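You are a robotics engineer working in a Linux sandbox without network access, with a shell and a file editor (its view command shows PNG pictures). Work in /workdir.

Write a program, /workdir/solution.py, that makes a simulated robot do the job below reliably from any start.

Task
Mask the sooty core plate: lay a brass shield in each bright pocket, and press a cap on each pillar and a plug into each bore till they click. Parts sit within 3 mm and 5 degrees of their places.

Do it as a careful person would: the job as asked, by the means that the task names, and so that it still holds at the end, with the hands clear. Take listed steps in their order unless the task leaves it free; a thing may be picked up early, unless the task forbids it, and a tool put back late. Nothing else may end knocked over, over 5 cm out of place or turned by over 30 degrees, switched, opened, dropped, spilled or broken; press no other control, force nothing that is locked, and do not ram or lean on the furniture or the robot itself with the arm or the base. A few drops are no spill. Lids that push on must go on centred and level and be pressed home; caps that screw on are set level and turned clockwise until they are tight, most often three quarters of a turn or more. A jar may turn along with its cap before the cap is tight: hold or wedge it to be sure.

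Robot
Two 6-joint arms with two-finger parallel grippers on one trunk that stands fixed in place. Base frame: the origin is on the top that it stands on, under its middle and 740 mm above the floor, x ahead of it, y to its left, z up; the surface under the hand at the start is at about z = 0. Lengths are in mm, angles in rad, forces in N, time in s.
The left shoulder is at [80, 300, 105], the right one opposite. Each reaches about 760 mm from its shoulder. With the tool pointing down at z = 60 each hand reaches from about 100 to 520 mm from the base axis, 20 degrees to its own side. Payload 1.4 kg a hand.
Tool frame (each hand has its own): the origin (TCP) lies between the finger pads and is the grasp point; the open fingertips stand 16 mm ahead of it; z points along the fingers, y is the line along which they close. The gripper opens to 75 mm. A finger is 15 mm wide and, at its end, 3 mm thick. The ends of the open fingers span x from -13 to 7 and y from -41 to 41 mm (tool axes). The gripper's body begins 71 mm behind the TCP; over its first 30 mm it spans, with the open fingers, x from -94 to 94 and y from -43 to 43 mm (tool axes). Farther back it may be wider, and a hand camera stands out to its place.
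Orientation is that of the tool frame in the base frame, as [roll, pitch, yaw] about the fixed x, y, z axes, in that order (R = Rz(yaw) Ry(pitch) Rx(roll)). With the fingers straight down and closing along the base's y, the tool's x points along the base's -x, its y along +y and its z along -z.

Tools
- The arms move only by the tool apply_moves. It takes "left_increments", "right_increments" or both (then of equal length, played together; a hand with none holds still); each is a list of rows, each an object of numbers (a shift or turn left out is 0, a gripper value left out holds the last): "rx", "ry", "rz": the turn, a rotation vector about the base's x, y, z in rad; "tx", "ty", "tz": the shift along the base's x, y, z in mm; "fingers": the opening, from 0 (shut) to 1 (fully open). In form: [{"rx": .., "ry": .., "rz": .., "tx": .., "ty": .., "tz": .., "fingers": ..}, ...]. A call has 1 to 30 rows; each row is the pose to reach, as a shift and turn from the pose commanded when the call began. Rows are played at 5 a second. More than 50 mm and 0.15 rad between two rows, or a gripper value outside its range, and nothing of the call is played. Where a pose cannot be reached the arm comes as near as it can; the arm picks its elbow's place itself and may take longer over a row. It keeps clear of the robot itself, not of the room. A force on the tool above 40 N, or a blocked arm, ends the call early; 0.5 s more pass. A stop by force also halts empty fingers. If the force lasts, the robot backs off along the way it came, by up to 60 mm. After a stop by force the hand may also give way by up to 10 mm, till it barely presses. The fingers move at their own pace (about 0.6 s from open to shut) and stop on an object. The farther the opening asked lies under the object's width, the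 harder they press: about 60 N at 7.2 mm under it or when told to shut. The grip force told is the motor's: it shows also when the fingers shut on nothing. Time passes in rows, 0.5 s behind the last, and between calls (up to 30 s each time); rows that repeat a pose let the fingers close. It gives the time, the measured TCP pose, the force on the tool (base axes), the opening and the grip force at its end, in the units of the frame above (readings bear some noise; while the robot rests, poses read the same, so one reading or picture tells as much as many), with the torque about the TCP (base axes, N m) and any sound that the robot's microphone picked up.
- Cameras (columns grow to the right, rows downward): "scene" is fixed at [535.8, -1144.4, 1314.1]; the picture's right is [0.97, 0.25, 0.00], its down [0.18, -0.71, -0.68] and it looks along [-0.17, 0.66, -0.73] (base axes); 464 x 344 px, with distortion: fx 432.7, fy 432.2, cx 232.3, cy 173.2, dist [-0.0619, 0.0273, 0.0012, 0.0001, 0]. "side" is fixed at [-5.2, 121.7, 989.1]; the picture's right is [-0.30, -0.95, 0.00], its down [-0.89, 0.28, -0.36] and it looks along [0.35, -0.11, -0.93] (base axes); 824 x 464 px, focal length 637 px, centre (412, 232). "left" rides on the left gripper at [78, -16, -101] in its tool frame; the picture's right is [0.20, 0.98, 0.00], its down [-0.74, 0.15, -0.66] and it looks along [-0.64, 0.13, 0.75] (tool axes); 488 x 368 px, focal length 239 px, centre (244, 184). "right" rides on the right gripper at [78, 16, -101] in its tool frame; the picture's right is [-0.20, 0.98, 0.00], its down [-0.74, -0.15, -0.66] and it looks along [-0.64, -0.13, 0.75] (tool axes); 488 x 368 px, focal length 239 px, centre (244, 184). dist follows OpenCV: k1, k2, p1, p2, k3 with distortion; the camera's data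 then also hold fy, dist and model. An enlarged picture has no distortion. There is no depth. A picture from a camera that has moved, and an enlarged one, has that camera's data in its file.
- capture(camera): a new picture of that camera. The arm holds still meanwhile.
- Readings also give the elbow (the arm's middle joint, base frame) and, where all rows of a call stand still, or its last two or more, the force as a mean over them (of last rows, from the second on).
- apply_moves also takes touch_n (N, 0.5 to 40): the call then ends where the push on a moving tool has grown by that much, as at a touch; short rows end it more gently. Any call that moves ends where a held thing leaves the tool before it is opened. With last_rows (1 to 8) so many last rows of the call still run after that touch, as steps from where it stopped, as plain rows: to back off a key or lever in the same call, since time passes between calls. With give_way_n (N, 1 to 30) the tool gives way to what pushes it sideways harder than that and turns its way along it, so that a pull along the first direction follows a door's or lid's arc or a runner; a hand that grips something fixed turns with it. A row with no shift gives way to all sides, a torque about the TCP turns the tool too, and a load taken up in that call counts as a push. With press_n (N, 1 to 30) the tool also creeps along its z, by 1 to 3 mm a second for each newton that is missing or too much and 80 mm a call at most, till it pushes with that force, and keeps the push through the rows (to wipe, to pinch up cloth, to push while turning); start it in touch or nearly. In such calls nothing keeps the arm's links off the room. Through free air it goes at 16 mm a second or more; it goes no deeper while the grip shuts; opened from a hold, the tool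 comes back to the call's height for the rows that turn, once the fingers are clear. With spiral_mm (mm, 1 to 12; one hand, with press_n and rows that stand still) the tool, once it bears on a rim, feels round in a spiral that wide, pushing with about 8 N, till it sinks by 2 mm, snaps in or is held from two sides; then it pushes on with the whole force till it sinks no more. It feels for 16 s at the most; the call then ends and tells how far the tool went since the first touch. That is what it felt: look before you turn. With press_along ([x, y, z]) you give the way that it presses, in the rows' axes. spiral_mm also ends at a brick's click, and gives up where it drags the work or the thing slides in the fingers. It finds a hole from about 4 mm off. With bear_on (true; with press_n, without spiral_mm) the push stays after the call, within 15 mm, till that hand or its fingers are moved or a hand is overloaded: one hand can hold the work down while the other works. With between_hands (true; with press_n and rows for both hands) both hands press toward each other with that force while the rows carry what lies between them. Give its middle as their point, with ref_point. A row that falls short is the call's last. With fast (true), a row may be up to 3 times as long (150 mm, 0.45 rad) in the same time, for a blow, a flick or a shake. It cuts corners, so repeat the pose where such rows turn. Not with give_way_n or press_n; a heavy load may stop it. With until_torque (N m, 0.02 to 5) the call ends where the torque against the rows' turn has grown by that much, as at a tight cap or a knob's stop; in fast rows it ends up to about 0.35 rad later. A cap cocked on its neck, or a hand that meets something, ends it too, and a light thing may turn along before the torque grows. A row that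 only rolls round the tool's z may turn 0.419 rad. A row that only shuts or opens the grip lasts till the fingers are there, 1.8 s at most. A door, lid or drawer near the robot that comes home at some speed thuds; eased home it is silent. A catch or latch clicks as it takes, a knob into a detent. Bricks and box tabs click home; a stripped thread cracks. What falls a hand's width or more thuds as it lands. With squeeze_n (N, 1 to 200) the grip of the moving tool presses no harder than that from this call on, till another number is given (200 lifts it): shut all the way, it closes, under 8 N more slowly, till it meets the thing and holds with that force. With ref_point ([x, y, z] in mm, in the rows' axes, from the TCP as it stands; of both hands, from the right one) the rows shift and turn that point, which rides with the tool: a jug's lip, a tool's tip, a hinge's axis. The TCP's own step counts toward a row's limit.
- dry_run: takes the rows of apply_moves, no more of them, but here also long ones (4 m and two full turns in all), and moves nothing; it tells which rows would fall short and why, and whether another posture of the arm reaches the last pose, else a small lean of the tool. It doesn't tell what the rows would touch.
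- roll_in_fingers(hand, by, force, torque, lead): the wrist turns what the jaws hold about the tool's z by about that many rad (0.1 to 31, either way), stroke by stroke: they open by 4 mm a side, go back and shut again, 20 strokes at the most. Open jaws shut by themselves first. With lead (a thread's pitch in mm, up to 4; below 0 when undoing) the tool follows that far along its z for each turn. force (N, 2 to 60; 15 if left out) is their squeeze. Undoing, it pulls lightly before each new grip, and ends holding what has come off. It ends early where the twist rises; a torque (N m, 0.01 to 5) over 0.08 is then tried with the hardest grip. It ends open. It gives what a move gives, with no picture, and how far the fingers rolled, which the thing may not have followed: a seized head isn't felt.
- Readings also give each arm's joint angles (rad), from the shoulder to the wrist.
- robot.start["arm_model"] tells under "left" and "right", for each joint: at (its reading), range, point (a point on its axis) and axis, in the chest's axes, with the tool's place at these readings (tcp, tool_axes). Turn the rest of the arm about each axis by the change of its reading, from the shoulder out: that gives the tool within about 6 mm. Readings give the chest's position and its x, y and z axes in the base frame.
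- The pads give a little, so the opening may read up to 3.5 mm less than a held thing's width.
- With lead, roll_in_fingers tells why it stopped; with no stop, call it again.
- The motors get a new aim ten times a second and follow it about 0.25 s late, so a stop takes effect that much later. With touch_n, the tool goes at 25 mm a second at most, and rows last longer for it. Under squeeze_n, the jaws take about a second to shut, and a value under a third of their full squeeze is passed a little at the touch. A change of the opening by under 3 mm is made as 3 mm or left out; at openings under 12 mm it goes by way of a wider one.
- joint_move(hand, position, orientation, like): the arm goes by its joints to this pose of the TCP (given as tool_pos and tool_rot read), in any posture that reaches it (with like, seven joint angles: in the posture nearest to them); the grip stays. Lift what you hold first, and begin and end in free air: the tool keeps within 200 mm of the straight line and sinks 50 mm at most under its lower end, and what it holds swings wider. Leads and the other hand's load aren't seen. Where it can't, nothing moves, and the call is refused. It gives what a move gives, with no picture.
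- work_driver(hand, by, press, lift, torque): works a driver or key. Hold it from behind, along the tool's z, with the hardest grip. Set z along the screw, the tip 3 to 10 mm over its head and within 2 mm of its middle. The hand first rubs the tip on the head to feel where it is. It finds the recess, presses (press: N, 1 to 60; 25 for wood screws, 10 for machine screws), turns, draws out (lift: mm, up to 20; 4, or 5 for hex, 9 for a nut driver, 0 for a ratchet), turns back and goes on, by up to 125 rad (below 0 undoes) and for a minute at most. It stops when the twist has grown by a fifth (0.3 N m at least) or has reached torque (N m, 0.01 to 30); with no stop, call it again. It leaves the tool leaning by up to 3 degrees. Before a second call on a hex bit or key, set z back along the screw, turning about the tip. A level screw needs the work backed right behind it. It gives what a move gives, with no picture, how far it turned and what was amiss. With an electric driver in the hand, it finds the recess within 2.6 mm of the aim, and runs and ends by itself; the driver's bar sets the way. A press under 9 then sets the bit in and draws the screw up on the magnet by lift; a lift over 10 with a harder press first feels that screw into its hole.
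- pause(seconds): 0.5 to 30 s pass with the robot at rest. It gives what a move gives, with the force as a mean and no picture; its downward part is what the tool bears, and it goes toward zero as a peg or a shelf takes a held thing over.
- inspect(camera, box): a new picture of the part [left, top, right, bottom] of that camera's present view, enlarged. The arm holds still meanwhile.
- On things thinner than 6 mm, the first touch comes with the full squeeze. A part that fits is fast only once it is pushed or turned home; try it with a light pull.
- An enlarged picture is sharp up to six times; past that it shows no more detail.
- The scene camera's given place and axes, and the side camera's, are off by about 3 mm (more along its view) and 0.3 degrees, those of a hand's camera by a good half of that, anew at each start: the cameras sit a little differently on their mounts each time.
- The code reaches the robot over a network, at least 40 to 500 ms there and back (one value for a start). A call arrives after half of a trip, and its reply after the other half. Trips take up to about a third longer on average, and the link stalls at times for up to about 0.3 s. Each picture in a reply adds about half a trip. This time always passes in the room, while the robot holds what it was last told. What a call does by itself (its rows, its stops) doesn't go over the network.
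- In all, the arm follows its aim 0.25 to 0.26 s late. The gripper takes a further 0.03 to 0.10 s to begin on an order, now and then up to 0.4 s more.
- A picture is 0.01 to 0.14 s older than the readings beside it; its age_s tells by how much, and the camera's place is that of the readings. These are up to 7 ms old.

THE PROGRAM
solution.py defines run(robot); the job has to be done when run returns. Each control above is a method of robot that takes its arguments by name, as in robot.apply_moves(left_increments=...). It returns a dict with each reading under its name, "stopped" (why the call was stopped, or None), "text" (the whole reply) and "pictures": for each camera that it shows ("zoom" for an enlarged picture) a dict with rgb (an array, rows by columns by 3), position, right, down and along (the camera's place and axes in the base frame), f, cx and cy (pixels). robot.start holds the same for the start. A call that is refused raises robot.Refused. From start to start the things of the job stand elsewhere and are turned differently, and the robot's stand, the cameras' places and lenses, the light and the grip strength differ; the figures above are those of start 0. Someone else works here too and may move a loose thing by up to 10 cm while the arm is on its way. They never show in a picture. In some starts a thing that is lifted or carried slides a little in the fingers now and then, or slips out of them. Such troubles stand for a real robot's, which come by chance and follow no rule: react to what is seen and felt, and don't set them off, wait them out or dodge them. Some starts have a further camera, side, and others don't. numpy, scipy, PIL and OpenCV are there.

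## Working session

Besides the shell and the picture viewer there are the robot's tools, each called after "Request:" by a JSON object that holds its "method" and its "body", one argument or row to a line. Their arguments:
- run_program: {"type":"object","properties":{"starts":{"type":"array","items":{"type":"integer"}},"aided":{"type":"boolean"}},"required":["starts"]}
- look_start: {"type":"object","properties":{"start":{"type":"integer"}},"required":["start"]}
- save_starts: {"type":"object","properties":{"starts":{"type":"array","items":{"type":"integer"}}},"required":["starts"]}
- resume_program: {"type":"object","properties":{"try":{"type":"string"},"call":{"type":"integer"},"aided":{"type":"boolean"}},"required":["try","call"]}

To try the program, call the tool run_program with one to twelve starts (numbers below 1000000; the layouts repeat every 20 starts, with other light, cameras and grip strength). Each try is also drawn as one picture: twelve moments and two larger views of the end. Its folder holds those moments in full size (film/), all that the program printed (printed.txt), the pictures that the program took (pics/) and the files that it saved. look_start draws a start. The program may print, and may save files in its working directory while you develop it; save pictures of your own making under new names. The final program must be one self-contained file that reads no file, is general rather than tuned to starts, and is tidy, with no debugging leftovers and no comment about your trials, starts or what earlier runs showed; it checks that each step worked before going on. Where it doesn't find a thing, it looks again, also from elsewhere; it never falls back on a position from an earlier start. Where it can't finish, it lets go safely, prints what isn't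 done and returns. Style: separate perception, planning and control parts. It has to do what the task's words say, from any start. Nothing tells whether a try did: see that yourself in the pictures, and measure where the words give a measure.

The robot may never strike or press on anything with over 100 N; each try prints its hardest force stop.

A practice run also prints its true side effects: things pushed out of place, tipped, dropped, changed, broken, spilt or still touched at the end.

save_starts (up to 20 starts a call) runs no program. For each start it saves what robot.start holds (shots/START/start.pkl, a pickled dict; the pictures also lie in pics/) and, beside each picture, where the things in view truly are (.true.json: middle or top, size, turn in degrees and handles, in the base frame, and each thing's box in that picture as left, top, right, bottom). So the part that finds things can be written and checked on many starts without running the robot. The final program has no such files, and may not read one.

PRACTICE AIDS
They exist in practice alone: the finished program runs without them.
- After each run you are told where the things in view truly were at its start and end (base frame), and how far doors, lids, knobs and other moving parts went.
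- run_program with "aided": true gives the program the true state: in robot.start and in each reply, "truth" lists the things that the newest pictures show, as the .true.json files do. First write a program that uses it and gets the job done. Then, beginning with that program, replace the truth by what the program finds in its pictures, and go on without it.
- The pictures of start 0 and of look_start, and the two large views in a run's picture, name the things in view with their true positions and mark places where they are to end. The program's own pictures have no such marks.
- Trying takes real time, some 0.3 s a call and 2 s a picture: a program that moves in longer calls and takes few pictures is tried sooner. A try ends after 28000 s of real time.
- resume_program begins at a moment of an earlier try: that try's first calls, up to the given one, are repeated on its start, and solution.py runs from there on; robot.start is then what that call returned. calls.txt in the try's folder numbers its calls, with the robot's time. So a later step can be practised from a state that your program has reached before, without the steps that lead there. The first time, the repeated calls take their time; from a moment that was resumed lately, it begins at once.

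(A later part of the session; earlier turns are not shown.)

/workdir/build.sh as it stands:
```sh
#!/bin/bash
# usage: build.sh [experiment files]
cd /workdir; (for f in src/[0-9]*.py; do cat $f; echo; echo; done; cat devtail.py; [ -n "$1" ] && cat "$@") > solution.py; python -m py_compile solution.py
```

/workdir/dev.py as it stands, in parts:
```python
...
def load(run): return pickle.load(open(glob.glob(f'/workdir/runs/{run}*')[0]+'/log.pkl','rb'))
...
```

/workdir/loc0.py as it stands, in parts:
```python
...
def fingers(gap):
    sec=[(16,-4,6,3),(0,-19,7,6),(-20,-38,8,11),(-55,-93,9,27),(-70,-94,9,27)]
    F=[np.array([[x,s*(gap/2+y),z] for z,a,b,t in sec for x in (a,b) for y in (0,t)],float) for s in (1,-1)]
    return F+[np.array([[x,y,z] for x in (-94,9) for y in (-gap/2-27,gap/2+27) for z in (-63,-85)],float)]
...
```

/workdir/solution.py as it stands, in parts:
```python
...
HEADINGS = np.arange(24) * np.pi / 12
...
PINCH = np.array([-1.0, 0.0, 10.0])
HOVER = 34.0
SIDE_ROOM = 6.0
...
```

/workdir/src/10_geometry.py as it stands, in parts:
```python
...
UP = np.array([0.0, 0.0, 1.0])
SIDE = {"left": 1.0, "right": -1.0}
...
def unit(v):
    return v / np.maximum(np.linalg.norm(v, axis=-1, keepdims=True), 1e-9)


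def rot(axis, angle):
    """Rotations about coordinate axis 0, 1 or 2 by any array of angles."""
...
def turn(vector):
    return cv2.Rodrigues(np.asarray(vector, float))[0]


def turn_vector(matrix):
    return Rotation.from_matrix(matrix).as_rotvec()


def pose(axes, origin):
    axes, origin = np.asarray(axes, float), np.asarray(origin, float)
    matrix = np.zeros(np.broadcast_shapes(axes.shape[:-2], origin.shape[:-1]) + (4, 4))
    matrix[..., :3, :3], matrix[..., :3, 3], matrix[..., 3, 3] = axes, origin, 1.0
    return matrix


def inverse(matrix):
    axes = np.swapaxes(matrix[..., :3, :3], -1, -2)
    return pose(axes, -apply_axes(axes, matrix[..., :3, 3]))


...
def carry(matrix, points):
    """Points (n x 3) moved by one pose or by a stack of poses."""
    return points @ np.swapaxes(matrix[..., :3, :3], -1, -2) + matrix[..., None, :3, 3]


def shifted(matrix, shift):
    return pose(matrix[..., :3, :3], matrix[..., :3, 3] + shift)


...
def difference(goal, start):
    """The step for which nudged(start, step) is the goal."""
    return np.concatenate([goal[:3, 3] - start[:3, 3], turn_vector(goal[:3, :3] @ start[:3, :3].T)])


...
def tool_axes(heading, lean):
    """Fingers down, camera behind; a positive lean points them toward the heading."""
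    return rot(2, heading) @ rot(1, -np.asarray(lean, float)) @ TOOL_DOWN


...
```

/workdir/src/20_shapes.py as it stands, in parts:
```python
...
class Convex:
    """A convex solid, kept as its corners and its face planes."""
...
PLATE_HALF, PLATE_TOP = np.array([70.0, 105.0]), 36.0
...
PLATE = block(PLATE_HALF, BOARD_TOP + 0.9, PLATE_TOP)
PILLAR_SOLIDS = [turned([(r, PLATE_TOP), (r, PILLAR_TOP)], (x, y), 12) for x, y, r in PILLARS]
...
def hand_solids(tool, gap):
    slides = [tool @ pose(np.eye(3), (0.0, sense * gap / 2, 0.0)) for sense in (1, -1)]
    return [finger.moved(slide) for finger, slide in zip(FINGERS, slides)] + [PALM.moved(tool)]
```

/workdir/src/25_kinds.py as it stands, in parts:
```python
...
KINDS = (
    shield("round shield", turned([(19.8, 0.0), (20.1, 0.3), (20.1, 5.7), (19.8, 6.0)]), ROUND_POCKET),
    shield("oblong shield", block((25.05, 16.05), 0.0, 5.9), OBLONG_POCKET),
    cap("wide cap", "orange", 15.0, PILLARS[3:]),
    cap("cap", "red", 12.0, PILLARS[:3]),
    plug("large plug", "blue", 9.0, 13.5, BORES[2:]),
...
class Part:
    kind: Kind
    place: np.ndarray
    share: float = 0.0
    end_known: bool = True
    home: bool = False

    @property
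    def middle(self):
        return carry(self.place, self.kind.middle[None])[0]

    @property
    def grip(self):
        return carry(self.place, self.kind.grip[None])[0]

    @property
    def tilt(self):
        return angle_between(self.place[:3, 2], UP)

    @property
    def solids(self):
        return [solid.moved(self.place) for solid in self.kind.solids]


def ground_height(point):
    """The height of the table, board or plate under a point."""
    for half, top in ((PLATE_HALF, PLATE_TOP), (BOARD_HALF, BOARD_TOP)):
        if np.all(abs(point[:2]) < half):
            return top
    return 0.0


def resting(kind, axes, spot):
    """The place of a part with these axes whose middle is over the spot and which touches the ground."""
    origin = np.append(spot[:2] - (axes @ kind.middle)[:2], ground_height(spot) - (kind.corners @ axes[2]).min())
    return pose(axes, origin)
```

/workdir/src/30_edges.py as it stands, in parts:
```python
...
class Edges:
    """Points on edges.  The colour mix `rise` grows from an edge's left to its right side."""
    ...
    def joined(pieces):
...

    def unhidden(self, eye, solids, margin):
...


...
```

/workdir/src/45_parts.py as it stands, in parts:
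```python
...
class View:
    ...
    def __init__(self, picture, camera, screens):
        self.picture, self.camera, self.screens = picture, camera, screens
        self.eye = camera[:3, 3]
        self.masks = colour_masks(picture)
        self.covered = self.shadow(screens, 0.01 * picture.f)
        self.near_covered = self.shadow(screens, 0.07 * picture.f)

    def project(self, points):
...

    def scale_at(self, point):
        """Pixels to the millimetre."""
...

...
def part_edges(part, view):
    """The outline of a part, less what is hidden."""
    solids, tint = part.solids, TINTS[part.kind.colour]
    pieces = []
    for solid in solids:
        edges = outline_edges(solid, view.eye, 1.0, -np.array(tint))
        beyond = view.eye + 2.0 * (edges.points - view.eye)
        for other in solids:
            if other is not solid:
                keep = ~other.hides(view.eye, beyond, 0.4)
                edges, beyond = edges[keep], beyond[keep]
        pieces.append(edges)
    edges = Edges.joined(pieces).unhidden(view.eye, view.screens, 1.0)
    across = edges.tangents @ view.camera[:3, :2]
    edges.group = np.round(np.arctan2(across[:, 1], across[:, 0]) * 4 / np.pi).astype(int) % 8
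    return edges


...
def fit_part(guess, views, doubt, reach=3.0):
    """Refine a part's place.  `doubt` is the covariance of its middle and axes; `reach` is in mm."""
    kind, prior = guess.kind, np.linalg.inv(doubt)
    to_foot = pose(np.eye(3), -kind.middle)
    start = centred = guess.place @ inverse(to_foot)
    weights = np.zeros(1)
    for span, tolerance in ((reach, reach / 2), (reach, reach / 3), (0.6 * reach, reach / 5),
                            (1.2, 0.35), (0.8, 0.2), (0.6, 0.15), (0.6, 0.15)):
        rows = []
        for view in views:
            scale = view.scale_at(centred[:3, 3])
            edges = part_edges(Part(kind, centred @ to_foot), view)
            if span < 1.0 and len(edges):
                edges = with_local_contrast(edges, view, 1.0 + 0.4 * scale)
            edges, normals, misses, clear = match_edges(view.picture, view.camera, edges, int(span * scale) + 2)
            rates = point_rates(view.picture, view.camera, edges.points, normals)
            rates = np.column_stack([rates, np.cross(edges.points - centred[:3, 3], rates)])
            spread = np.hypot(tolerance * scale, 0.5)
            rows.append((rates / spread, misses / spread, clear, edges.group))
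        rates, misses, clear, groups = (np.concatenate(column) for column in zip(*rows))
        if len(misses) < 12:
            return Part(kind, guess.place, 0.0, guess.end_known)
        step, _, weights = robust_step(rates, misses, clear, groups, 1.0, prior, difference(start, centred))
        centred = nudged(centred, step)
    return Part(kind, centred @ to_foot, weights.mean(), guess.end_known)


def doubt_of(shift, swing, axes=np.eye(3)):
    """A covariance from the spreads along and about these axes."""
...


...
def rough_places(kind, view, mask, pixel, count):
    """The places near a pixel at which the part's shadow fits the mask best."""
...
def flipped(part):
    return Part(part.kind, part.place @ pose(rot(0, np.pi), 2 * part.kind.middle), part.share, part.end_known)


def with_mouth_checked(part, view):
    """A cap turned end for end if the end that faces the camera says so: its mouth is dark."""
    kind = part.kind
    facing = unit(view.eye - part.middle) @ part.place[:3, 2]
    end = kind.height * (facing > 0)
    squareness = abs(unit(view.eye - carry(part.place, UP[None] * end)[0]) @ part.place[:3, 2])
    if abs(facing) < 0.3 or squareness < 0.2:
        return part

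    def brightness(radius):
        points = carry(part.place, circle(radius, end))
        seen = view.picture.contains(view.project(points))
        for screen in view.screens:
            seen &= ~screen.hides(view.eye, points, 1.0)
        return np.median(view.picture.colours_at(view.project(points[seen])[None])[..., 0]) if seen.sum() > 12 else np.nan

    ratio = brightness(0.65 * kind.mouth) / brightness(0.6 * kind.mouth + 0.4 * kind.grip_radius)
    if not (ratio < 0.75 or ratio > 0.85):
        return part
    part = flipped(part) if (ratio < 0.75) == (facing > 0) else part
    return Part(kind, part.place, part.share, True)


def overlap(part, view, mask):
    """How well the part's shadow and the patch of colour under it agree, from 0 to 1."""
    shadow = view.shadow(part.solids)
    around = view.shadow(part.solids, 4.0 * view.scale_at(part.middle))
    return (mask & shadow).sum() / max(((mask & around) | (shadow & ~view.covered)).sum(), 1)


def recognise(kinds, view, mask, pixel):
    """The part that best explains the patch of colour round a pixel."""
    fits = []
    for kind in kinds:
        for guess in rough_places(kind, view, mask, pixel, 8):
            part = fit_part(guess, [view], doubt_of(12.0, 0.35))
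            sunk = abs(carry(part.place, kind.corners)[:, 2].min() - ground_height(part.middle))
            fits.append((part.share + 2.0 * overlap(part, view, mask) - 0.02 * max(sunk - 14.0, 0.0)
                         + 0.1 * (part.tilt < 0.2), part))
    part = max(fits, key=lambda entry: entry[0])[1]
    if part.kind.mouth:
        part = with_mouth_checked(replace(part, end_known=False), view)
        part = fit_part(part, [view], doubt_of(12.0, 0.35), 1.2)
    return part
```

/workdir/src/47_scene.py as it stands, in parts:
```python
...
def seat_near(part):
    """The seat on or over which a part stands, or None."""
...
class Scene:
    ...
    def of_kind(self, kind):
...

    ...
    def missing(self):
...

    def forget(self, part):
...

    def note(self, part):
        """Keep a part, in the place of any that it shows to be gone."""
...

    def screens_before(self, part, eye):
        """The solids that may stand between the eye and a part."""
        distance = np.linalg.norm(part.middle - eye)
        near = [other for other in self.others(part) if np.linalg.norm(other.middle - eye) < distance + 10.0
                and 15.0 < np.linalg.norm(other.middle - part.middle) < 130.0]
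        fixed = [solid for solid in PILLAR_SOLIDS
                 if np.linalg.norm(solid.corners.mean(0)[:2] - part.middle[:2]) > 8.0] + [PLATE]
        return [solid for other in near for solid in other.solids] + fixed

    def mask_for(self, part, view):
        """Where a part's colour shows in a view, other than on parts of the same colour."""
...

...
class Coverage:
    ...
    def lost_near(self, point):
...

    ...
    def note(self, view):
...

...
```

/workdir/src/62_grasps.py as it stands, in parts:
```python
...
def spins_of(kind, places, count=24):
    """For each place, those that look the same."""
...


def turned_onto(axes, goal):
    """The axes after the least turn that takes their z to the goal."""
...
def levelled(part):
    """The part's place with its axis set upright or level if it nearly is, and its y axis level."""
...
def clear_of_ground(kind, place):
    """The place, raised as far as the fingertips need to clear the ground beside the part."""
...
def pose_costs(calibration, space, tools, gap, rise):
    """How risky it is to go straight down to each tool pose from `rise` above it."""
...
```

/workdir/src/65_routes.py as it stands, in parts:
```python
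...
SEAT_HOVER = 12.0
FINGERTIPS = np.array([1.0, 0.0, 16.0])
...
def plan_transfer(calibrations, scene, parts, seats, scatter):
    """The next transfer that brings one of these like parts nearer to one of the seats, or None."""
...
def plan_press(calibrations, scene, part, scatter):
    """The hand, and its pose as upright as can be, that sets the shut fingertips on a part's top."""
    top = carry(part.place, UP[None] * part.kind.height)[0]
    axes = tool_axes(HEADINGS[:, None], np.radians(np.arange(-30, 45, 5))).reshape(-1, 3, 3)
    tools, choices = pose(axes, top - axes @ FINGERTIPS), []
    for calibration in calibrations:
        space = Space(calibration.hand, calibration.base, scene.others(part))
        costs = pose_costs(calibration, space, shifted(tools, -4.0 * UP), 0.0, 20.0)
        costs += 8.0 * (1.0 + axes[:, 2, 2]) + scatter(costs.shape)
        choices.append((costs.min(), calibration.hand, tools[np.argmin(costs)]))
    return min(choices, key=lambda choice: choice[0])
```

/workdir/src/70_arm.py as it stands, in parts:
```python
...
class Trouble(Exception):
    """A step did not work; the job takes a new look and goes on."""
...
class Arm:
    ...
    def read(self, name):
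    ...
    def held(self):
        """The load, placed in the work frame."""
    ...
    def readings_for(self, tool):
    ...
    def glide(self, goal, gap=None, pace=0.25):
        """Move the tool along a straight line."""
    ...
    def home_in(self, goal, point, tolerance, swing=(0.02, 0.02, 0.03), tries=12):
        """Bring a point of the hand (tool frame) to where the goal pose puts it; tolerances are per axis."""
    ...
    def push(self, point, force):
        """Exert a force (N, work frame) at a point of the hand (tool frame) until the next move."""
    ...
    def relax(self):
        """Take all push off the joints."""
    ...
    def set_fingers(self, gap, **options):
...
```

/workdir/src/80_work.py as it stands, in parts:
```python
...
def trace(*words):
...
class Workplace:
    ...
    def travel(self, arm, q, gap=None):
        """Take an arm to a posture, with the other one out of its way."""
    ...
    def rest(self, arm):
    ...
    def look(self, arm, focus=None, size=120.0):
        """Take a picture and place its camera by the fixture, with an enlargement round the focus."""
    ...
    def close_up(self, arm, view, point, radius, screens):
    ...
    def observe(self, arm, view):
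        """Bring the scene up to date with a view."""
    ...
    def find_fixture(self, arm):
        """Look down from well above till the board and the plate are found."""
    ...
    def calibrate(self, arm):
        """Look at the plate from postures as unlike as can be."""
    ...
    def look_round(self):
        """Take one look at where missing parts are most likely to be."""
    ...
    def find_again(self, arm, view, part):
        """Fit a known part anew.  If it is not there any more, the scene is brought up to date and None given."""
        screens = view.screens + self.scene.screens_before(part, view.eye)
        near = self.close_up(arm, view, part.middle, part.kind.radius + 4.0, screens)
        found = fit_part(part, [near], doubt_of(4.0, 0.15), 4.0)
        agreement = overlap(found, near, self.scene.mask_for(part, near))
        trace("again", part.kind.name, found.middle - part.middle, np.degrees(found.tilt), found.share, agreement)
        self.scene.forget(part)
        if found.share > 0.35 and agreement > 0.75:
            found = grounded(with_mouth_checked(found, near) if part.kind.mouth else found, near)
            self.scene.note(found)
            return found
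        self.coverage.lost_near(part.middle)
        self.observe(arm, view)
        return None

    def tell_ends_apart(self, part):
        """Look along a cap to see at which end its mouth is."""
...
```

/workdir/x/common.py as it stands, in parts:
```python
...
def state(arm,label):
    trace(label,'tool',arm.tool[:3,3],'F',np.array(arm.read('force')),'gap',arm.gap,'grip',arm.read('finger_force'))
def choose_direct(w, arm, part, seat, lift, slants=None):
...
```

```bash
cd /workdir && python - <<'E'
p='/workdir/src/65_routes.py'
s=open(p).read()
s=s.replace("costs = pose_costs(calibration, space, shifted(tools, -4.0 * UP), 0.0, 20.0)","costs = pose_costs(calibration, space, shifted(tools, 3.0 * UP), 0.0, 20.0)")
s=s.replace("    top = carry(part.place, UP[None] * part.kind.height)[0]\n    axes = tool_axes(HEADINGS[:, None], np.radians(np.arange(-30","    axes = tool_axes(HEADINGS[:, None], np.radians(np.arange(-30")
s=s.replace("pose(axes, top - axes @ FINGERTIPS)","pose(axes, part.top - axes @ FINGERTIPS)")
open(p,'w').write(s)
p='/workdir/src/25_kinds.py'
s=open(p).read()
s=s.replace('''    @property
    def tilt(self):''','''    @property
    def top(self):
        return carry(self.place, UP[None] * self.kind.height)[0]

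    @property
    def tilt(self):''')
open(p,'w').write(s)

p='/workdir/src/45_parts.py'
s=open(p).read()
s=s.replace('''    fits = []
    for kind in kinds:
        for guess in rough_places(kind, view, mask, pixel, 8):
            part = fit_part(guess, [view], doubt_of(12.0, 0.35))
            sunk = abs(carry(part.place, kind.corners)[:, 2].min() - ground_height(part.middle))
            fits.append((part.share + 2.0 * overlap(part, view, mask) - 0.02 * max(sunk - 14.0, 0.0)
                         + 0.1 * (part.tilt < 0.2), part))
    part = max(fits, key=lambda entry: entry[0])[1]
    if part.kind.mouth:
''','''    fits = []
    for kind in kinds:
        for guess in rough_places(kind, view, mask, pixel, 8):
            part = fit_part(guess, [view], doubt_of(12.0, 0.35))
            sunk = abs(carry(part.place, kind.corners)[:, 2].min() - ground_height(part.middle))
            fits.append((part.share + 2.0 * overlap(part, view, mask) - 0.02 * max(sunk - 14.0, 0.0)
                         + 0.1 * (part.tilt < 0.2), part))
        for seat in kind.seats:
            if np.linalg.norm(view.project(seat + kind.grip) - pixel) < 35.0 * view.scale_at(seat):
                part = fit_on_seat(kind, seat, view, mask)
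                fits.append((part.share + 2.0 * overlap(part, view, mask) + 0.15, part))
    part = max(fits, key=lambda entry: entry[0])[1]
    if part.kind.mouth:
''')
s=s.replace('''def recognise(''','''def fit_on_seat(kind, seat, view, mask):
    """The part as it would stand on a seat, at the height that suits the picture best."""
    guesses = [Part(kind, pose(np.eye(3), seat + height * UP)) for height in np.arange(0.0, kind.entry + 2.0, 2.0)]
    guess = max(guesses, key=lambda part: overlap(part, view, mask))
    aside, swing = (0.4, 0.04) if kind.clicks else (1.0, 0.08)
    return fit_part(guess, [view], doubt_of((aside, aside, 4.0), swing), 2.5)


def recognise(''')
s=s.replace('''    """How well the part's shadow and the patch of colour under it agree, from 0 to 1."""
    shadow = view.shadow(part.solids)
    around = view.shadow(part.solids, 4.0 * view.scale_at(part.middle))
    return (mask & shadow).sum() / max(((mask & around) | (shadow & ~view.covered)).sum(), 1)
''','''    """How well the part's shadow and the patch of colour under it agree, from 0 to 1."""
    solids = part.solids
    if ground_height(part.middle) == PLATE_TOP:
        solids = [Convex(np.maximum(solid.corners, (-np.inf, -np.inf, PLATE_TOP)), solid.planes) for solid in solids]
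    shadow, around = view.shadow(solids), view.shadow(solids, 4.0 * view.scale_at(part.middle))
    return (mask & shadow).sum() / max(((mask & around) | (shadow & ~view.covered)).sum(), 1)
''')
s=s.replace('''            return Part(kind, guess.place, 0.0, guess.end_known)''','''            return replace(guess, share=0.0)''')
s=s.replace('''    return Part(kind, centred @ to_foot, weights.mean(), guess.end_known)''','''    return replace(guess, place=centred @ to_foot, share=weights.mean())''')
s=s.replace('''    return Part(part.kind, part.place @ pose(rot(0, np.pi), 2 * part.kind.middle), part.share, part.end_known)''','''    return replace(part, place=part.place @ pose(rot(0, np.pi), 2 * part.kind.middle))''')
s=s.replace('''    part = flipped(part) if (ratio < 0.75) == (facing > 0) else part
    return Part(kind, part.place, part.share, True)''','''    return replace(flipped(part) if (ratio < 0.75) == (facing > 0) else part, end_known=True)''')
s=s.replace('''        self.covered = self.shadow(screens, 0.01 * picture.f)
''','''        self.covered = self.shadow(screens, 0.01 * picture.f)
''')
open(p,'w').write(s)

p='/workdir/src/47_scene.py'
s=open(p).read()
s=s.replace('''        fixed = [solid for solid in PILLAR_SOLIDS
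                 if np.linalg.norm(solid.corners.mean(0)[:2] - part.middle[:2]) > 8.0] + [PLATE]
        return [solid for other in near for solid in other.solids] + fixed
''','''        fixed = [solid for solid in PILLAR_SOLIDS if np.linalg.norm(solid.corners.mean(0) - eye) < distance + 10.0
                 and np.linalg.norm(solid.corners.mean(0)[:2] - part.middle[:2]) > 8.0]
        return [solid for other in near for solid in other.solids] + fixed + [PLATE] * (part.middle[2] < PLATE_TOP - 2.0)
''')
open(p,'w').write(s)
p='/workdir/src/45_parts.py'
s=open(p).read()
s=s.replace('''    edges = Edges.joined(pieces).unhidden(view.eye, view.screens, 1.0)
''','''    edges = Edges.joined(pieces).unhidden(view.eye, view.screens, 1.0).unhidden(view.eye, [PLATE], -1.5)
''')
open(p,'w').write(s)

p='/workdir/src/80_work.py'
s=open(p).read()
s=s.replace('''        found = fit_part(part, [near], doubt_of(4.0, 0.15), 4.0)
        agreement = overlap(found, near, self.scene.mask_for(part, near))
''','''        mask, seat = self.scene.mask_for(part, near), seat_near(part)
        found = fit_part(part, [near], doubt_of(4.0, 0.15), 4.0)
        if seat is not None:
            found = max(found, fit_on_seat(part.kind, seat, near, mask),
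                        key=lambda fit: fit.share + overlap(fit, near, mask) + 0.08 * (fit is not found))
        agreement = overlap(found, near, mask)
''')
open(p,'w').write(s)
E
cat > src/85_skills.py <<'E'
# ----------------------------------------------------------------------------
# Control: picking, putting and pressing
# ----------------------------------------------------------------------------

SQUEEZE = 30.0
PRESS_FORCES = (8.0, 14.0, 20.0, 26.0, 32.0)


def centred_in_fingers(place, kind, grip):
    """A part's place in the tool frame once the closing fingers have squared it up."""
    axis, endwise = place[:3, 2], grip.width == kind.height
    axes = turned_onto(place[:3, :3], axis * ((0.0, 1.0, 0.0) if endwise else (1.0, 0.0, 1.0)))
    point = kind.middle if endwise else kind.grip
    return pose(axes, carry(place, point[None])[0] * (1.0, 0.0, 1.0) - axes @ point)


def is_home(part):
    seat = seat_near(part)
    return seat is not None and part.place[2, 3] - seat[2] < 1.6 and part.tilt < 0.08


class Handling(Workplace):
    """The workplace with the skills that handle parts."""

    def __init__(self, robot):
        super().__init__(robot)
        self.taken_from = None

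    def arm_of(self, hand):
        return self.arms[list(SIDE).index(hand)]

    def hover(self, arm, tool, height, gap=None):
        arm.correction = np.eye(4)
        self.travel(arm, arm.readings_for(shifted(tool, height * UP)), gap)

    def rise(self, arm, height):
        arm.glide(shifted(arm.tool, height * UP), pace=0.4)

    def see_load(self, arm, view, loose=False):
        """Measure how the load sits in the fingers."""
        tool = view.camera @ inverse(arm.calibration.seat)
        guess = replace(arm.load, place=tool @ arm.load.place)
        near = self.close_up(arm, view, guess.middle, guess.kind.radius + 2.0, hand_solids(tool, arm.gap))
        mask = self.scene.mask_for(guess, near)
        for shift, swing, reach in ((1.0, 0.04, 2.5), (2.5, 0.1, 3.5), (6.0, 0.3, 8.0))[loose:]:
            spin = 0.05 * np.outer(*2 * [guess.place[:3, 2]])
            doubt = doubt_of((shift, 1.0, shift), (0.01, swing, 0.01), tool[:3, :3]) + np.pad(spin**2, (3, 0))
            found = fit_part(guess, [near], doubt, reach)
            agreement = overlap(found, near, mask)
            trace("load", (found.middle - guess.middle) @ tool[:3, :3], np.degrees(turn_vector(found.place[:3, :3] @ guess.place[:3, :3].T)) @ tool[:3, :3], found.share, agreement, "gap", arm.gap)
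            if found.share > 0.45 and agreement > 0.8:
                arm.load = replace(found, place=inverse(tool) @ found.place)
                return
        raise Trouble(f"the {guess.kind.name} does not show in the fingers as it should")

    def pick(self, transfer):
        arm, part, kind = self.arm_of(transfer.hand), transfer.part, transfer.part.kind
        self.hover(arm, transfer.pick, HOVER, transfer.grip.gap)
        found = self.find_again(arm, self.look(arm), part)
        if found is None:
            raise Trouble(f"the {kind.name} is not where it was")
        planned = transfer.pick @ inverse(transfer.hold)
        axes = turned_onto(planned[:3, :3], levelled(found)[:3, 2])
        if kind.oblong:
            axes = min(spins_of(kind, levelled(found))[:, :3, :3], key=lambda spun: abs(spun - axes).sum())
        place = pose(axes, found.grip - axes @ kind.grip)
        grasp = clear_of_ground(kind, place) @ transfer.hold
        change = difference(grasp, transfer.pick)
        if np.linalg.norm(change[:3]) > 8.0 or np.linalg.norm(change[3:]) > 0.2:
            raise Trouble(f"the {kind.name} lies otherwise than was thought")
        arm.glide(shifted(grasp, 12.0 * UP))
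        arm.home_in(shifted(grasp, 12.0 * UP), PINCH, (2.0, 2.0, 5.0), (0.04, 0.04, 0.04), tries=4)
        arm.glide(shifted(grasp, 1.0 * UP))
        ok = arm.home_in(grasp, PINCH, (1.3, 1.3, 1.3), tries=8)
        trace("at grasp", ok, difference(grasp, arm.tool))
        if np.linalg.norm(difference(grasp, arm.tool)[:3]) > 4.0:
            raise Trouble(f"the fingers did not get down beside the {kind.name}")
        self.scene.forget(found)
        self.coverage.lost_near(found.middle)
        arm.set_fingers(0.0, squeeze_n=SQUEEZE)
        trace("shut", arm.gap, arm.read("finger_force"))
        if not -4.0 < arm.gap - transfer.grip.width < 2.5:
            arm.set_fingers(transfer.grip.gap)
            raise Trouble(f"the fingers did not get hold of the {kind.name}")
        arm.load = replace(found, place=centred_in_fingers(inverse(arm.tool) @ place, kind, transfer.grip))
        self.taken_from = arm.tool
        self.rise(arm, HOVER)
        self.see_load(arm, self.look(arm), loose=True)

    def pose_to_put(self, arm, transfer, position):
        """The tool pose nearest to the planned one that suits the load as it really sits.

        `position` gives the load's place for its axes.
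        """
        kind, planned = arm.load.kind, transfer.put @ inverse(transfer.hold)
        choices, space = [], self.space(arm)
        for mending in (1.0, 0.5, 0.0):
            axes = transfer.put[:3, :3] @ arm.load.place[:3, :3]
            wanted = planned[:3, :3] if kind.oblong else turned_onto(axes, planned[:3, 2])
            wrong = turn_vector(wanted @ axes.T)
            for swing in (0.0,) if kind.oblong else (0.0, 0.13, -0.13, 0.26, -0.26):
                tool = position(rot(2, swing) @ turn(mending * wrong) @ axes) @ inverse(arm.load.place)
                cost = pose_costs(arm.calibration, space, tool[None], transfer.grip.gap, 20.0)[0]
                left = (1.0 - mending) * np.linalg.norm(wrong)
                choices.append((cost + abs(swing) + (left / 0.05) ** 2 if left < 0.12 else np.inf, tool))
        cost, tool = min(choices, key=lambda choice: choice[0])
        if not np.isfinite(cost):
            raise Trouble(f"the {kind.name} sits too far askew in the fingers")
        return tool

    def let_go(self, arm, gap):
        """Open the fingers, draw back and note where the part has come to rest."""
        arm.relax()
        part, arm.load = arm.held, None
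        arm.set_fingers(gap)
        if seat_near(part) is None:
            axes = part.place[:3, :3]
            axes = turned_onto(axes, UP if part.tilt < 0.6 else unit(axes[:, 2] * (1.0, 1.0, 0.01)))
            foot_down = part.place[:3, 3] if part.tilt < 0.6 else part.middle
            part = replace(part, place=resting(part.kind, axes, foot_down))
        self.scene.note(part)
        self.rise(arm, HOVER)
        return self.find_again(arm, self.look(arm), part)

    def put_down(self, arm, transfer):
        spot = carry(transfer.put @ inverse(transfer.hold), arm.load.kind.middle[None])[0]

        def position(axes):
            return clear_of_ground(arm.load.kind, resting(arm.load.kind, axes, spot))

        self.hover(arm, self.pose_to_put(arm, transfer, position), HOVER)
        self.see_load(arm, self.look(arm))
        tool = self.pose_to_put(arm, transfer, position)
        tool = resting(arm.load.kind, (tool @ arm.load.place)[:3, :3], spot) @ inverse(arm.load.place)
        arm.glide(shifted(tool, 3.0 * UP))
        arm.home_in(shifted(tool, 3.0 * UP), PINCH, (4.0, 4.0, 2.0), tries=4)
        arm.glide(shifted(tool, -1.5 * UP), pace=0.1)
        trace("down", difference(tool, arm.tool))
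        self.let_go(arm, transfer.grip.gap)

    def put_back(self, arm):
        """Put the load back where it was taken."""
        self.rise(arm, 20.0)
        self.hover(arm, self.taken_from, HOVER)
        arm.glide(self.taken_from)
        self.let_go(arm, arm.gap + 2 * SIDE_ROOM)

    def put_on_seat(self, arm, transfer):
        kind, seat = arm.load.kind, transfer.seat

        def over(height):
            tool = self.pose_to_put(arm, transfer, lambda axes: pose(axes, seat + kind.release * UP))
            return shifted(tool, (height - kind.release) * UP)

        def offset():
            return arm.held.place[:3, 3] - seat

        def measure():
            self.see_load(arm, self.look(arm, seat + (kind.entry + 10.0) * UP, 70.0))
            trace("over seat", offset(), np.degrees(arm.held.tilt))

        aside = 0.8 if kind.clicks else 0.4
        swing = (0.02, 0.02, 0.006 if kind.oblong else 0.05)
        self.hover(arm, over(kind.entry), SEAT_HOVER)
        for _ in range(4):
            measure()
            arm.glide(over(kind.entry + 3.0))
            for _ in range(3):
                arm.home_in(over(kind.entry + 2.0), arm.load.place[:3, 3], (aside, aside, 1.2), swing)
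                measure()
                if np.linalg.norm(offset()[:2]) < 1.5 * aside:
                    break
            arm.home_in(over(kind.entry - 3.0), arm.load.place[:3, 3], (aside + 0.3, aside + 0.3, 1.2), swing)
            trace("entered", offset(), np.degrees(arm.held.tilt), np.array(arm.read("force")))
            if offset()[2] < kind.entry - 1.5:
                arm.glide(over(kind.release - 2.0))
                trace("sunk", offset(), np.degrees(arm.held.tilt), np.array(arm.read("force")))
                if offset()[2] < (kind.entry + kind.release) / 2:
                    return self.let_go(arm, transfer.grip.gap)
            arm.relax()
            arm.glide(over(kind.entry + 8.0))
        raise Trouble(f"the {kind.name} does not go onto its seat")

    def transfer(self, transfer):
        arm = self.arm_of(transfer.hand)
        self.pick(transfer)
        if transfer.seat is None:
            self.put_down(arm, transfer)
        else:
            self.put_on_seat(arm, transfer)

    def press(self, hand, tool, part):
        """Press a part that stands on its seat with the shut fingertips, harder and harder till it clicks."""
        arm, name = self.arm_of(hand), part.kind.name
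        self.hover(arm, tool, 20.0, 0.0)
        part = self.find_again(arm, self.look(arm, part.top, 70.0), part)
        if part is None or seat_near(part) is None:
            raise Trouble(f"the {name} is not on its seat")
        tool = pose(tool[:3, :3], part.top - tool[:3, :3] @ FINGERTIPS)
        arm.glide(shifted(tool, 5.0 * UP))
        arm.home_in(shifted(tool, 4.0 * UP), FINGERTIPS, (1.0, 1.0, 2.0))
        arm.glide(shifted(tool, -2.0 * UP))
        clicked = False
        for force in PRESS_FORCES:
            clicked = bool(arm.push(FINGERTIPS, -force * UP).get("heard"))
            tips = carry(arm.tool, FINGERTIPS[None])[0] - seat_near(part) - part.kind.height * UP
            trace("press", force, tips, np.array(arm.read("force")), clicked)
            if clicked or np.linalg.norm(tips[:2]) > part.kind.grip_radius - 4.0:
                break
        arm.relax()
        self.rise(arm, 25.0)
        found = self.find_again(arm, self.look(arm, part.top, 70.0), part)
        trace("pressed", None if found is None else found.place[:3, 3] - seat_near(part))
        if found is None or not is_home(found):
            raise Trouble(f"the {name} has not gone home")
        found.home = True
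E
cat > src/90_job.py <<'E'
# ----------------------------------------------------------------------------
# The job
# ----------------------------------------------------------------------------

STAGES = (KINDS[:2], KINDS[2:4], KINDS[4:])


class Job(Handling):
    """Works through the shields, the caps and the plugs, one checked step at a time."""

    def __init__(self, robot):
        super().__init__(robot)
        self.setbacks = 0

    def scatter(self, shape):
        """Noise on the planner's costs, so that a step that failed is tried in another way."""
        return 0.4 * self.setbacks * self.chance.random(shape)

    @property
    def calibrations(self):
        return [arm.calibration for arm in self.arms]

    def left_to_do(self, kind):
        return len(kind.seats) - sum(part.home for part in self.scene.of_kind(kind))

    def search(self, kinds):
        for _ in range(10):
            if not any(kind in kinds for kind in self.scene.missing()):
                return
            trace("search")
            self.look_round()

    def advance(self, kind):
        """Take one step with a part of this kind.  False if there is none to take."""
        parts = [part for part in self.scene.of_kind(kind) if not part.home]
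        for part in parts:
            if not kind.clicks and is_home(part):
                part.home = True
                return True
            if not part.end_known:
                self.tell_ends_apart(part)
                return True
            if kind.clicks and seat_near(part) is not None:
                cost, hand, tool = plan_press(self.calibrations, self.scene, part, self.scatter)
                if np.isfinite(cost):
                    trace("PRESS", kind.name, hand, cost, np.degrees(np.arcsin(-tool[2, 0])))
                    self.press(hand, tool, part)
                    return True
        taken = [seat_near(part) for part in self.scene.of_kind(kind) if part.home]
        seats = [seat for seat in kind.seats if not any(seat is other for other in taken)]
        transfer = plan_transfer(self.calibrations, self.scene, parts, seats, self.scatter) if parts else None
        if transfer is not None:
            trace("TRANSFER", kind.name, transfer.hand, transfer.cost, "from", transfer.part.middle, np.degrees(transfer.part.tilt), "lean", np.degrees(np.arcsin(-transfer.pick[2, 0])), np.degrees(np.arcsin(-transfer.put[2, 0])), "to", transfer.seat, transfer.put[:3, 3], "endwise" * bool(transfer.grip.cost))
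            self.transfer(transfer)
        return transfer is not None

    def step(self):
        """Take the next step of the job.  False if there is none to take."""
        for kinds in STAGES:
            self.search(kinds)
            if any(self.advance(kind) for kind in kinds if self.left_to_do(kind)):
                return True
        return False

    def recover(self):
        """After a step that failed: empty the hand, get clear and look again."""
        arm = self.working
        if arm is None:
            return
        arm.relax()
        if arm.load is not None and arm.gap < arm.load.kind.grip_radius:
            self.coverage.lost_near(arm.held.middle)
            arm.load = None
        if arm.load is not None:
            self.put_back(arm)
        else:
            self.rise(arm, 30.0)
        self.observe(arm, self.look(arm))

    def do(self):
        for arm in self.arms:
            self.find_fixture(arm)
            self.calibrate(arm)
        self.search(KINDS)
        troubled = False
        for _ in range(120):
            try:
                if troubled:
                    self.recover()
                troubled, undone = False, sum(map(self.left_to_do, KINDS))
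                if not self.step():
                    break
                self.setbacks *= sum(map(self.left_to_do, KINDS)) >= undone
            except Trouble as trouble:
                trace("TROUBLE", trouble)
                troubled, self.setbacks = True, self.setbacks + 1
                if self.setbacks > 6:
                    break
        if self.working is not None:
            self.rest(self.working)


def run(robot):
    job = Job(robot)
    job.do()
    undone = [f"{job.left_to_do(kind)} x {kind.name}" for kind in KINDS if job.left_to_do(kind)]
    print("Not done: " + ", ".join(undone) if undone else "All ten parts are seated.")
E
./build.sh
```

```text
(no output)
```

Request:
{"method": "run_program", "body": {
  "starts": [0],
  "aided": true
}}

```text
start 0: the program ran to its end; ended at 5 s after 4 calls; force stops 0; side effects: none; picture: runs/010_start0/film.png
truly, at the start (base frame, mm): oblong shield middle [420.0, -321.0, 25.0], turned 122.0 degrees; round shield middle [277.0, 240.0, 25.0], turned -65.0 degrees; pillar cap middle [433.0, 209.0, 24.0], turned -169.0 degrees; pillar cap middle [496.0, 55.0, 24.0], turned -74.0 degrees; pillar cap middle [397.0, 282.0, 24.0], turned 2.0 degrees; wide pillar cap middle [352.0, 123.0, 29.0], turned -102.0 degrees; large bore plug middle [281.0, -165.0, 27.0], turned -93.0 degrees; large bore plug middle [286.0, 137.0, 27.0], turned -38.0 degrees; small bore plug middle [332.0, -162.0, 22.0], turned 89.0 degrees; small bore plug middle [361.0, -303.0, 22.0], turned 136.0 degrees; blue t-shirt middle [343.0, -521.0, 46.0], its own corners (two of the hem, then the upper outer ends) [[386.0, -423.0, 2.0], [367.0, -455.0, 2.0], [303.0, -424.0, 31.0], [317.0, -425.0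, 4.0]], the middle of its top edge [322.0, -580.0, 79.0], 12% lying open; sooty core plate middle [372.0, -20.0, 39.0], turned -90.0 degrees; blue kit board middle [372.0, -20.0, 11.0], turned -90.0 degrees
truly, at the end (base frame, mm): oblong shield middle [420.0, -321.0, 25.0], turned 122.0 degrees; round shield middle [277.0, 240.0, 25.0], turned -65.0 degrees; pillar cap middle [433.0, 209.0, 24.0], turned -169.0 degrees; pillar cap middle [496.0, 55.0, 24.0], turned -74.0 degrees; pillar cap middle [397.0, 282.0, 24.0], turned 2.0 degrees; wide pillar cap middle [352.0, 123.0, 29.0], turned -102.0 degrees; large bore plug middle [281.0, -165.0, 27.0], turned -93.0 degrees; large bore plug middle [286.0, 137.0, 27.0], turned -38.0 degrees; small bore plug middle [332.0, -162.0, 22.0], turned 89.0 degrees; small bore plug middle [361.0, -303.0, 22.0], turned 136.0 degrees; blue t-shirt middle [343.0, -521.0, 46.0], its own corners (two of the hem, then the upper outer ends) [[386.0, -423.0, 2.0], [367.0, -455.0, 2.0], [303.0, -424.0, 31.0], [317.0, -425.0, 4.0]], the middle of its top edge [322.0, -580.0, 79.0], 12% lying open; sooty core plate middle [372.0, -20.0, 39.0], turned -90.0 degrees; blue kit board middle [372.0, -20.0, 11.0], turned -90.0 degrees
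arm, view, kinds, view.point_at(pixel, BOARD_TOP + 13.0))
  File "solution.py", line 1796, in identify
    screens = view.screens + self.scene.screens_before(guess, view.eye)
                             ~~~~~~~~~~~~~~~~~~~~~~~~~^^^^^^^^^^^^^^^^^
  File "solution.py", line 973, in screens_before
    return [solid for other in near for solid in other.solids] + fixed + [PLATE] * (part.middle[2] < PLATE_TOP - 2.0)
                                                                         ~~~~~~~~^~~~~~~~~~~~~~~~~~~~~~~~~~~~~~~~~~~~
TypeError: can't multiply sequence by non-int of type 'numpy.bool'

cpu 2
```

```bash
cd /workdir && python - <<'E'
p='/workdir/src/47_scene.py'
s=open(p).read()
s=s.replace('''        return [solid for other in near for solid in other.solids] + fixed + [PLATE] * (part.middle[2] < PLATE_TOP - 2.0)
''','''        if ground_height(part.middle) < PLATE_TOP:
            fixed.append(PLATE)
        return [solid for other in near for solid in other.solids] + fixed
''')
open(p,'w').write(s)
E
./build.sh
```

```text
(no output)
```

Request:
{"method": "run_program", "body": {
  "starts": [0],
  "aided": true
}}

```text
start 0: the program ran to its end; ended at 986 s after 776 calls; force stops 0; side effects: mk plug1 is still touched; picture: runs/011_start0/film.png
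truly, at the start (base frame, mm): oblong shield middle [420.0, -321.0, 25.0], turned 122.0 degrees; round shield middle [277.0, 240.0, 25.0], turned -65.0 degrees; pillar cap middle [433.0, 209.0, 24.0], turned -169.0 degrees; pillar cap middle [496.0, 55.0, 24.0], turned -74.0 degrees; pillar cap middle [397.0, 282.0, 24.0], turned 2.0 degrees; wide pillar cap middle [352.0, 123.0, 29.0], turned -102.0 degrees; large bore plug middle [281.0, -165.0, 27.0], turned -93.0 degrees; large bore plug middle [286.0, 137.0, 27.0], turned -38.0 degrees; small bore plug middle [332.0, -162.0, 22.0], turned 89.0 degrees; small bore plug middle [361.0, -303.0, 22.0], turned 136.0 degrees; blue t-shirt middle [343.0, -521.0, 46.0], its own corners (two of the hem, then the upper outer ends) [[386.0, -423.0, 2.0], [367.0, -455.0, 2.0], [303.0, -424.0, 31.0], [317.0, -425.0, 4.0]], the middle of its top edge [322.0, -580.0, 79.0], 12% lying open; sooty core plate middle [372.0, -20.0, 39.0], turned -90.0 degrees; blue kit board middle [372.0, -20.0, 11.0], turned -90.0 degrees
truly, at the end (base frame, mm): oblong shield middle [372.0, 8.0, 42.0], turned 90.0 degrees; round shield middle [373.0, -48.0, 42.0], turned 120.0 degrees; pillar cap middle [324.0, -100.0, 54.0], turned 147.0 degrees; pillar cap middle [324.0, 60.0, 54.0], turned 46.0 degrees; pillar cap middle [420.0, 60.0, 54.0], turned 63.0 degrees; wide pillar cap middle [420.0, -100.0, 54.0], turned -88.0 degrees; large bore plug middle [372.0, -100.0, 37.0], turned -22.0 degrees; large bore plug middle [321.0, 480.0, 186.0], turned -93.0 degrees; small bore plug middle [330.0, -162.0, 22.0], turned 178.0 degrees; small bore plug middle [359.0, -305.0, 22.0], turned -135.0 degrees; blue t-shirt middle [343.0, -521.0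, 46.0], its own corners (two of the hem, then the upper outer ends) [[386.0, -423.0, 2.0], [367.0, -455.0, 2.0], [303.0, -424.0, 31.0], [317.0, -425.0, 4.0]], the middle of its top edge [322.0, -580.0, 79.0], 12% lying open; folded blue t-shirt middle [381.0, -799.0, 29.0], turned -89.0 degrees; folded blue t-shirt middle [398.0, -794.0, 9.0], turned -91.0 degrees
Not done: 1 x large plug, 2 x small plug
cpu 66
```

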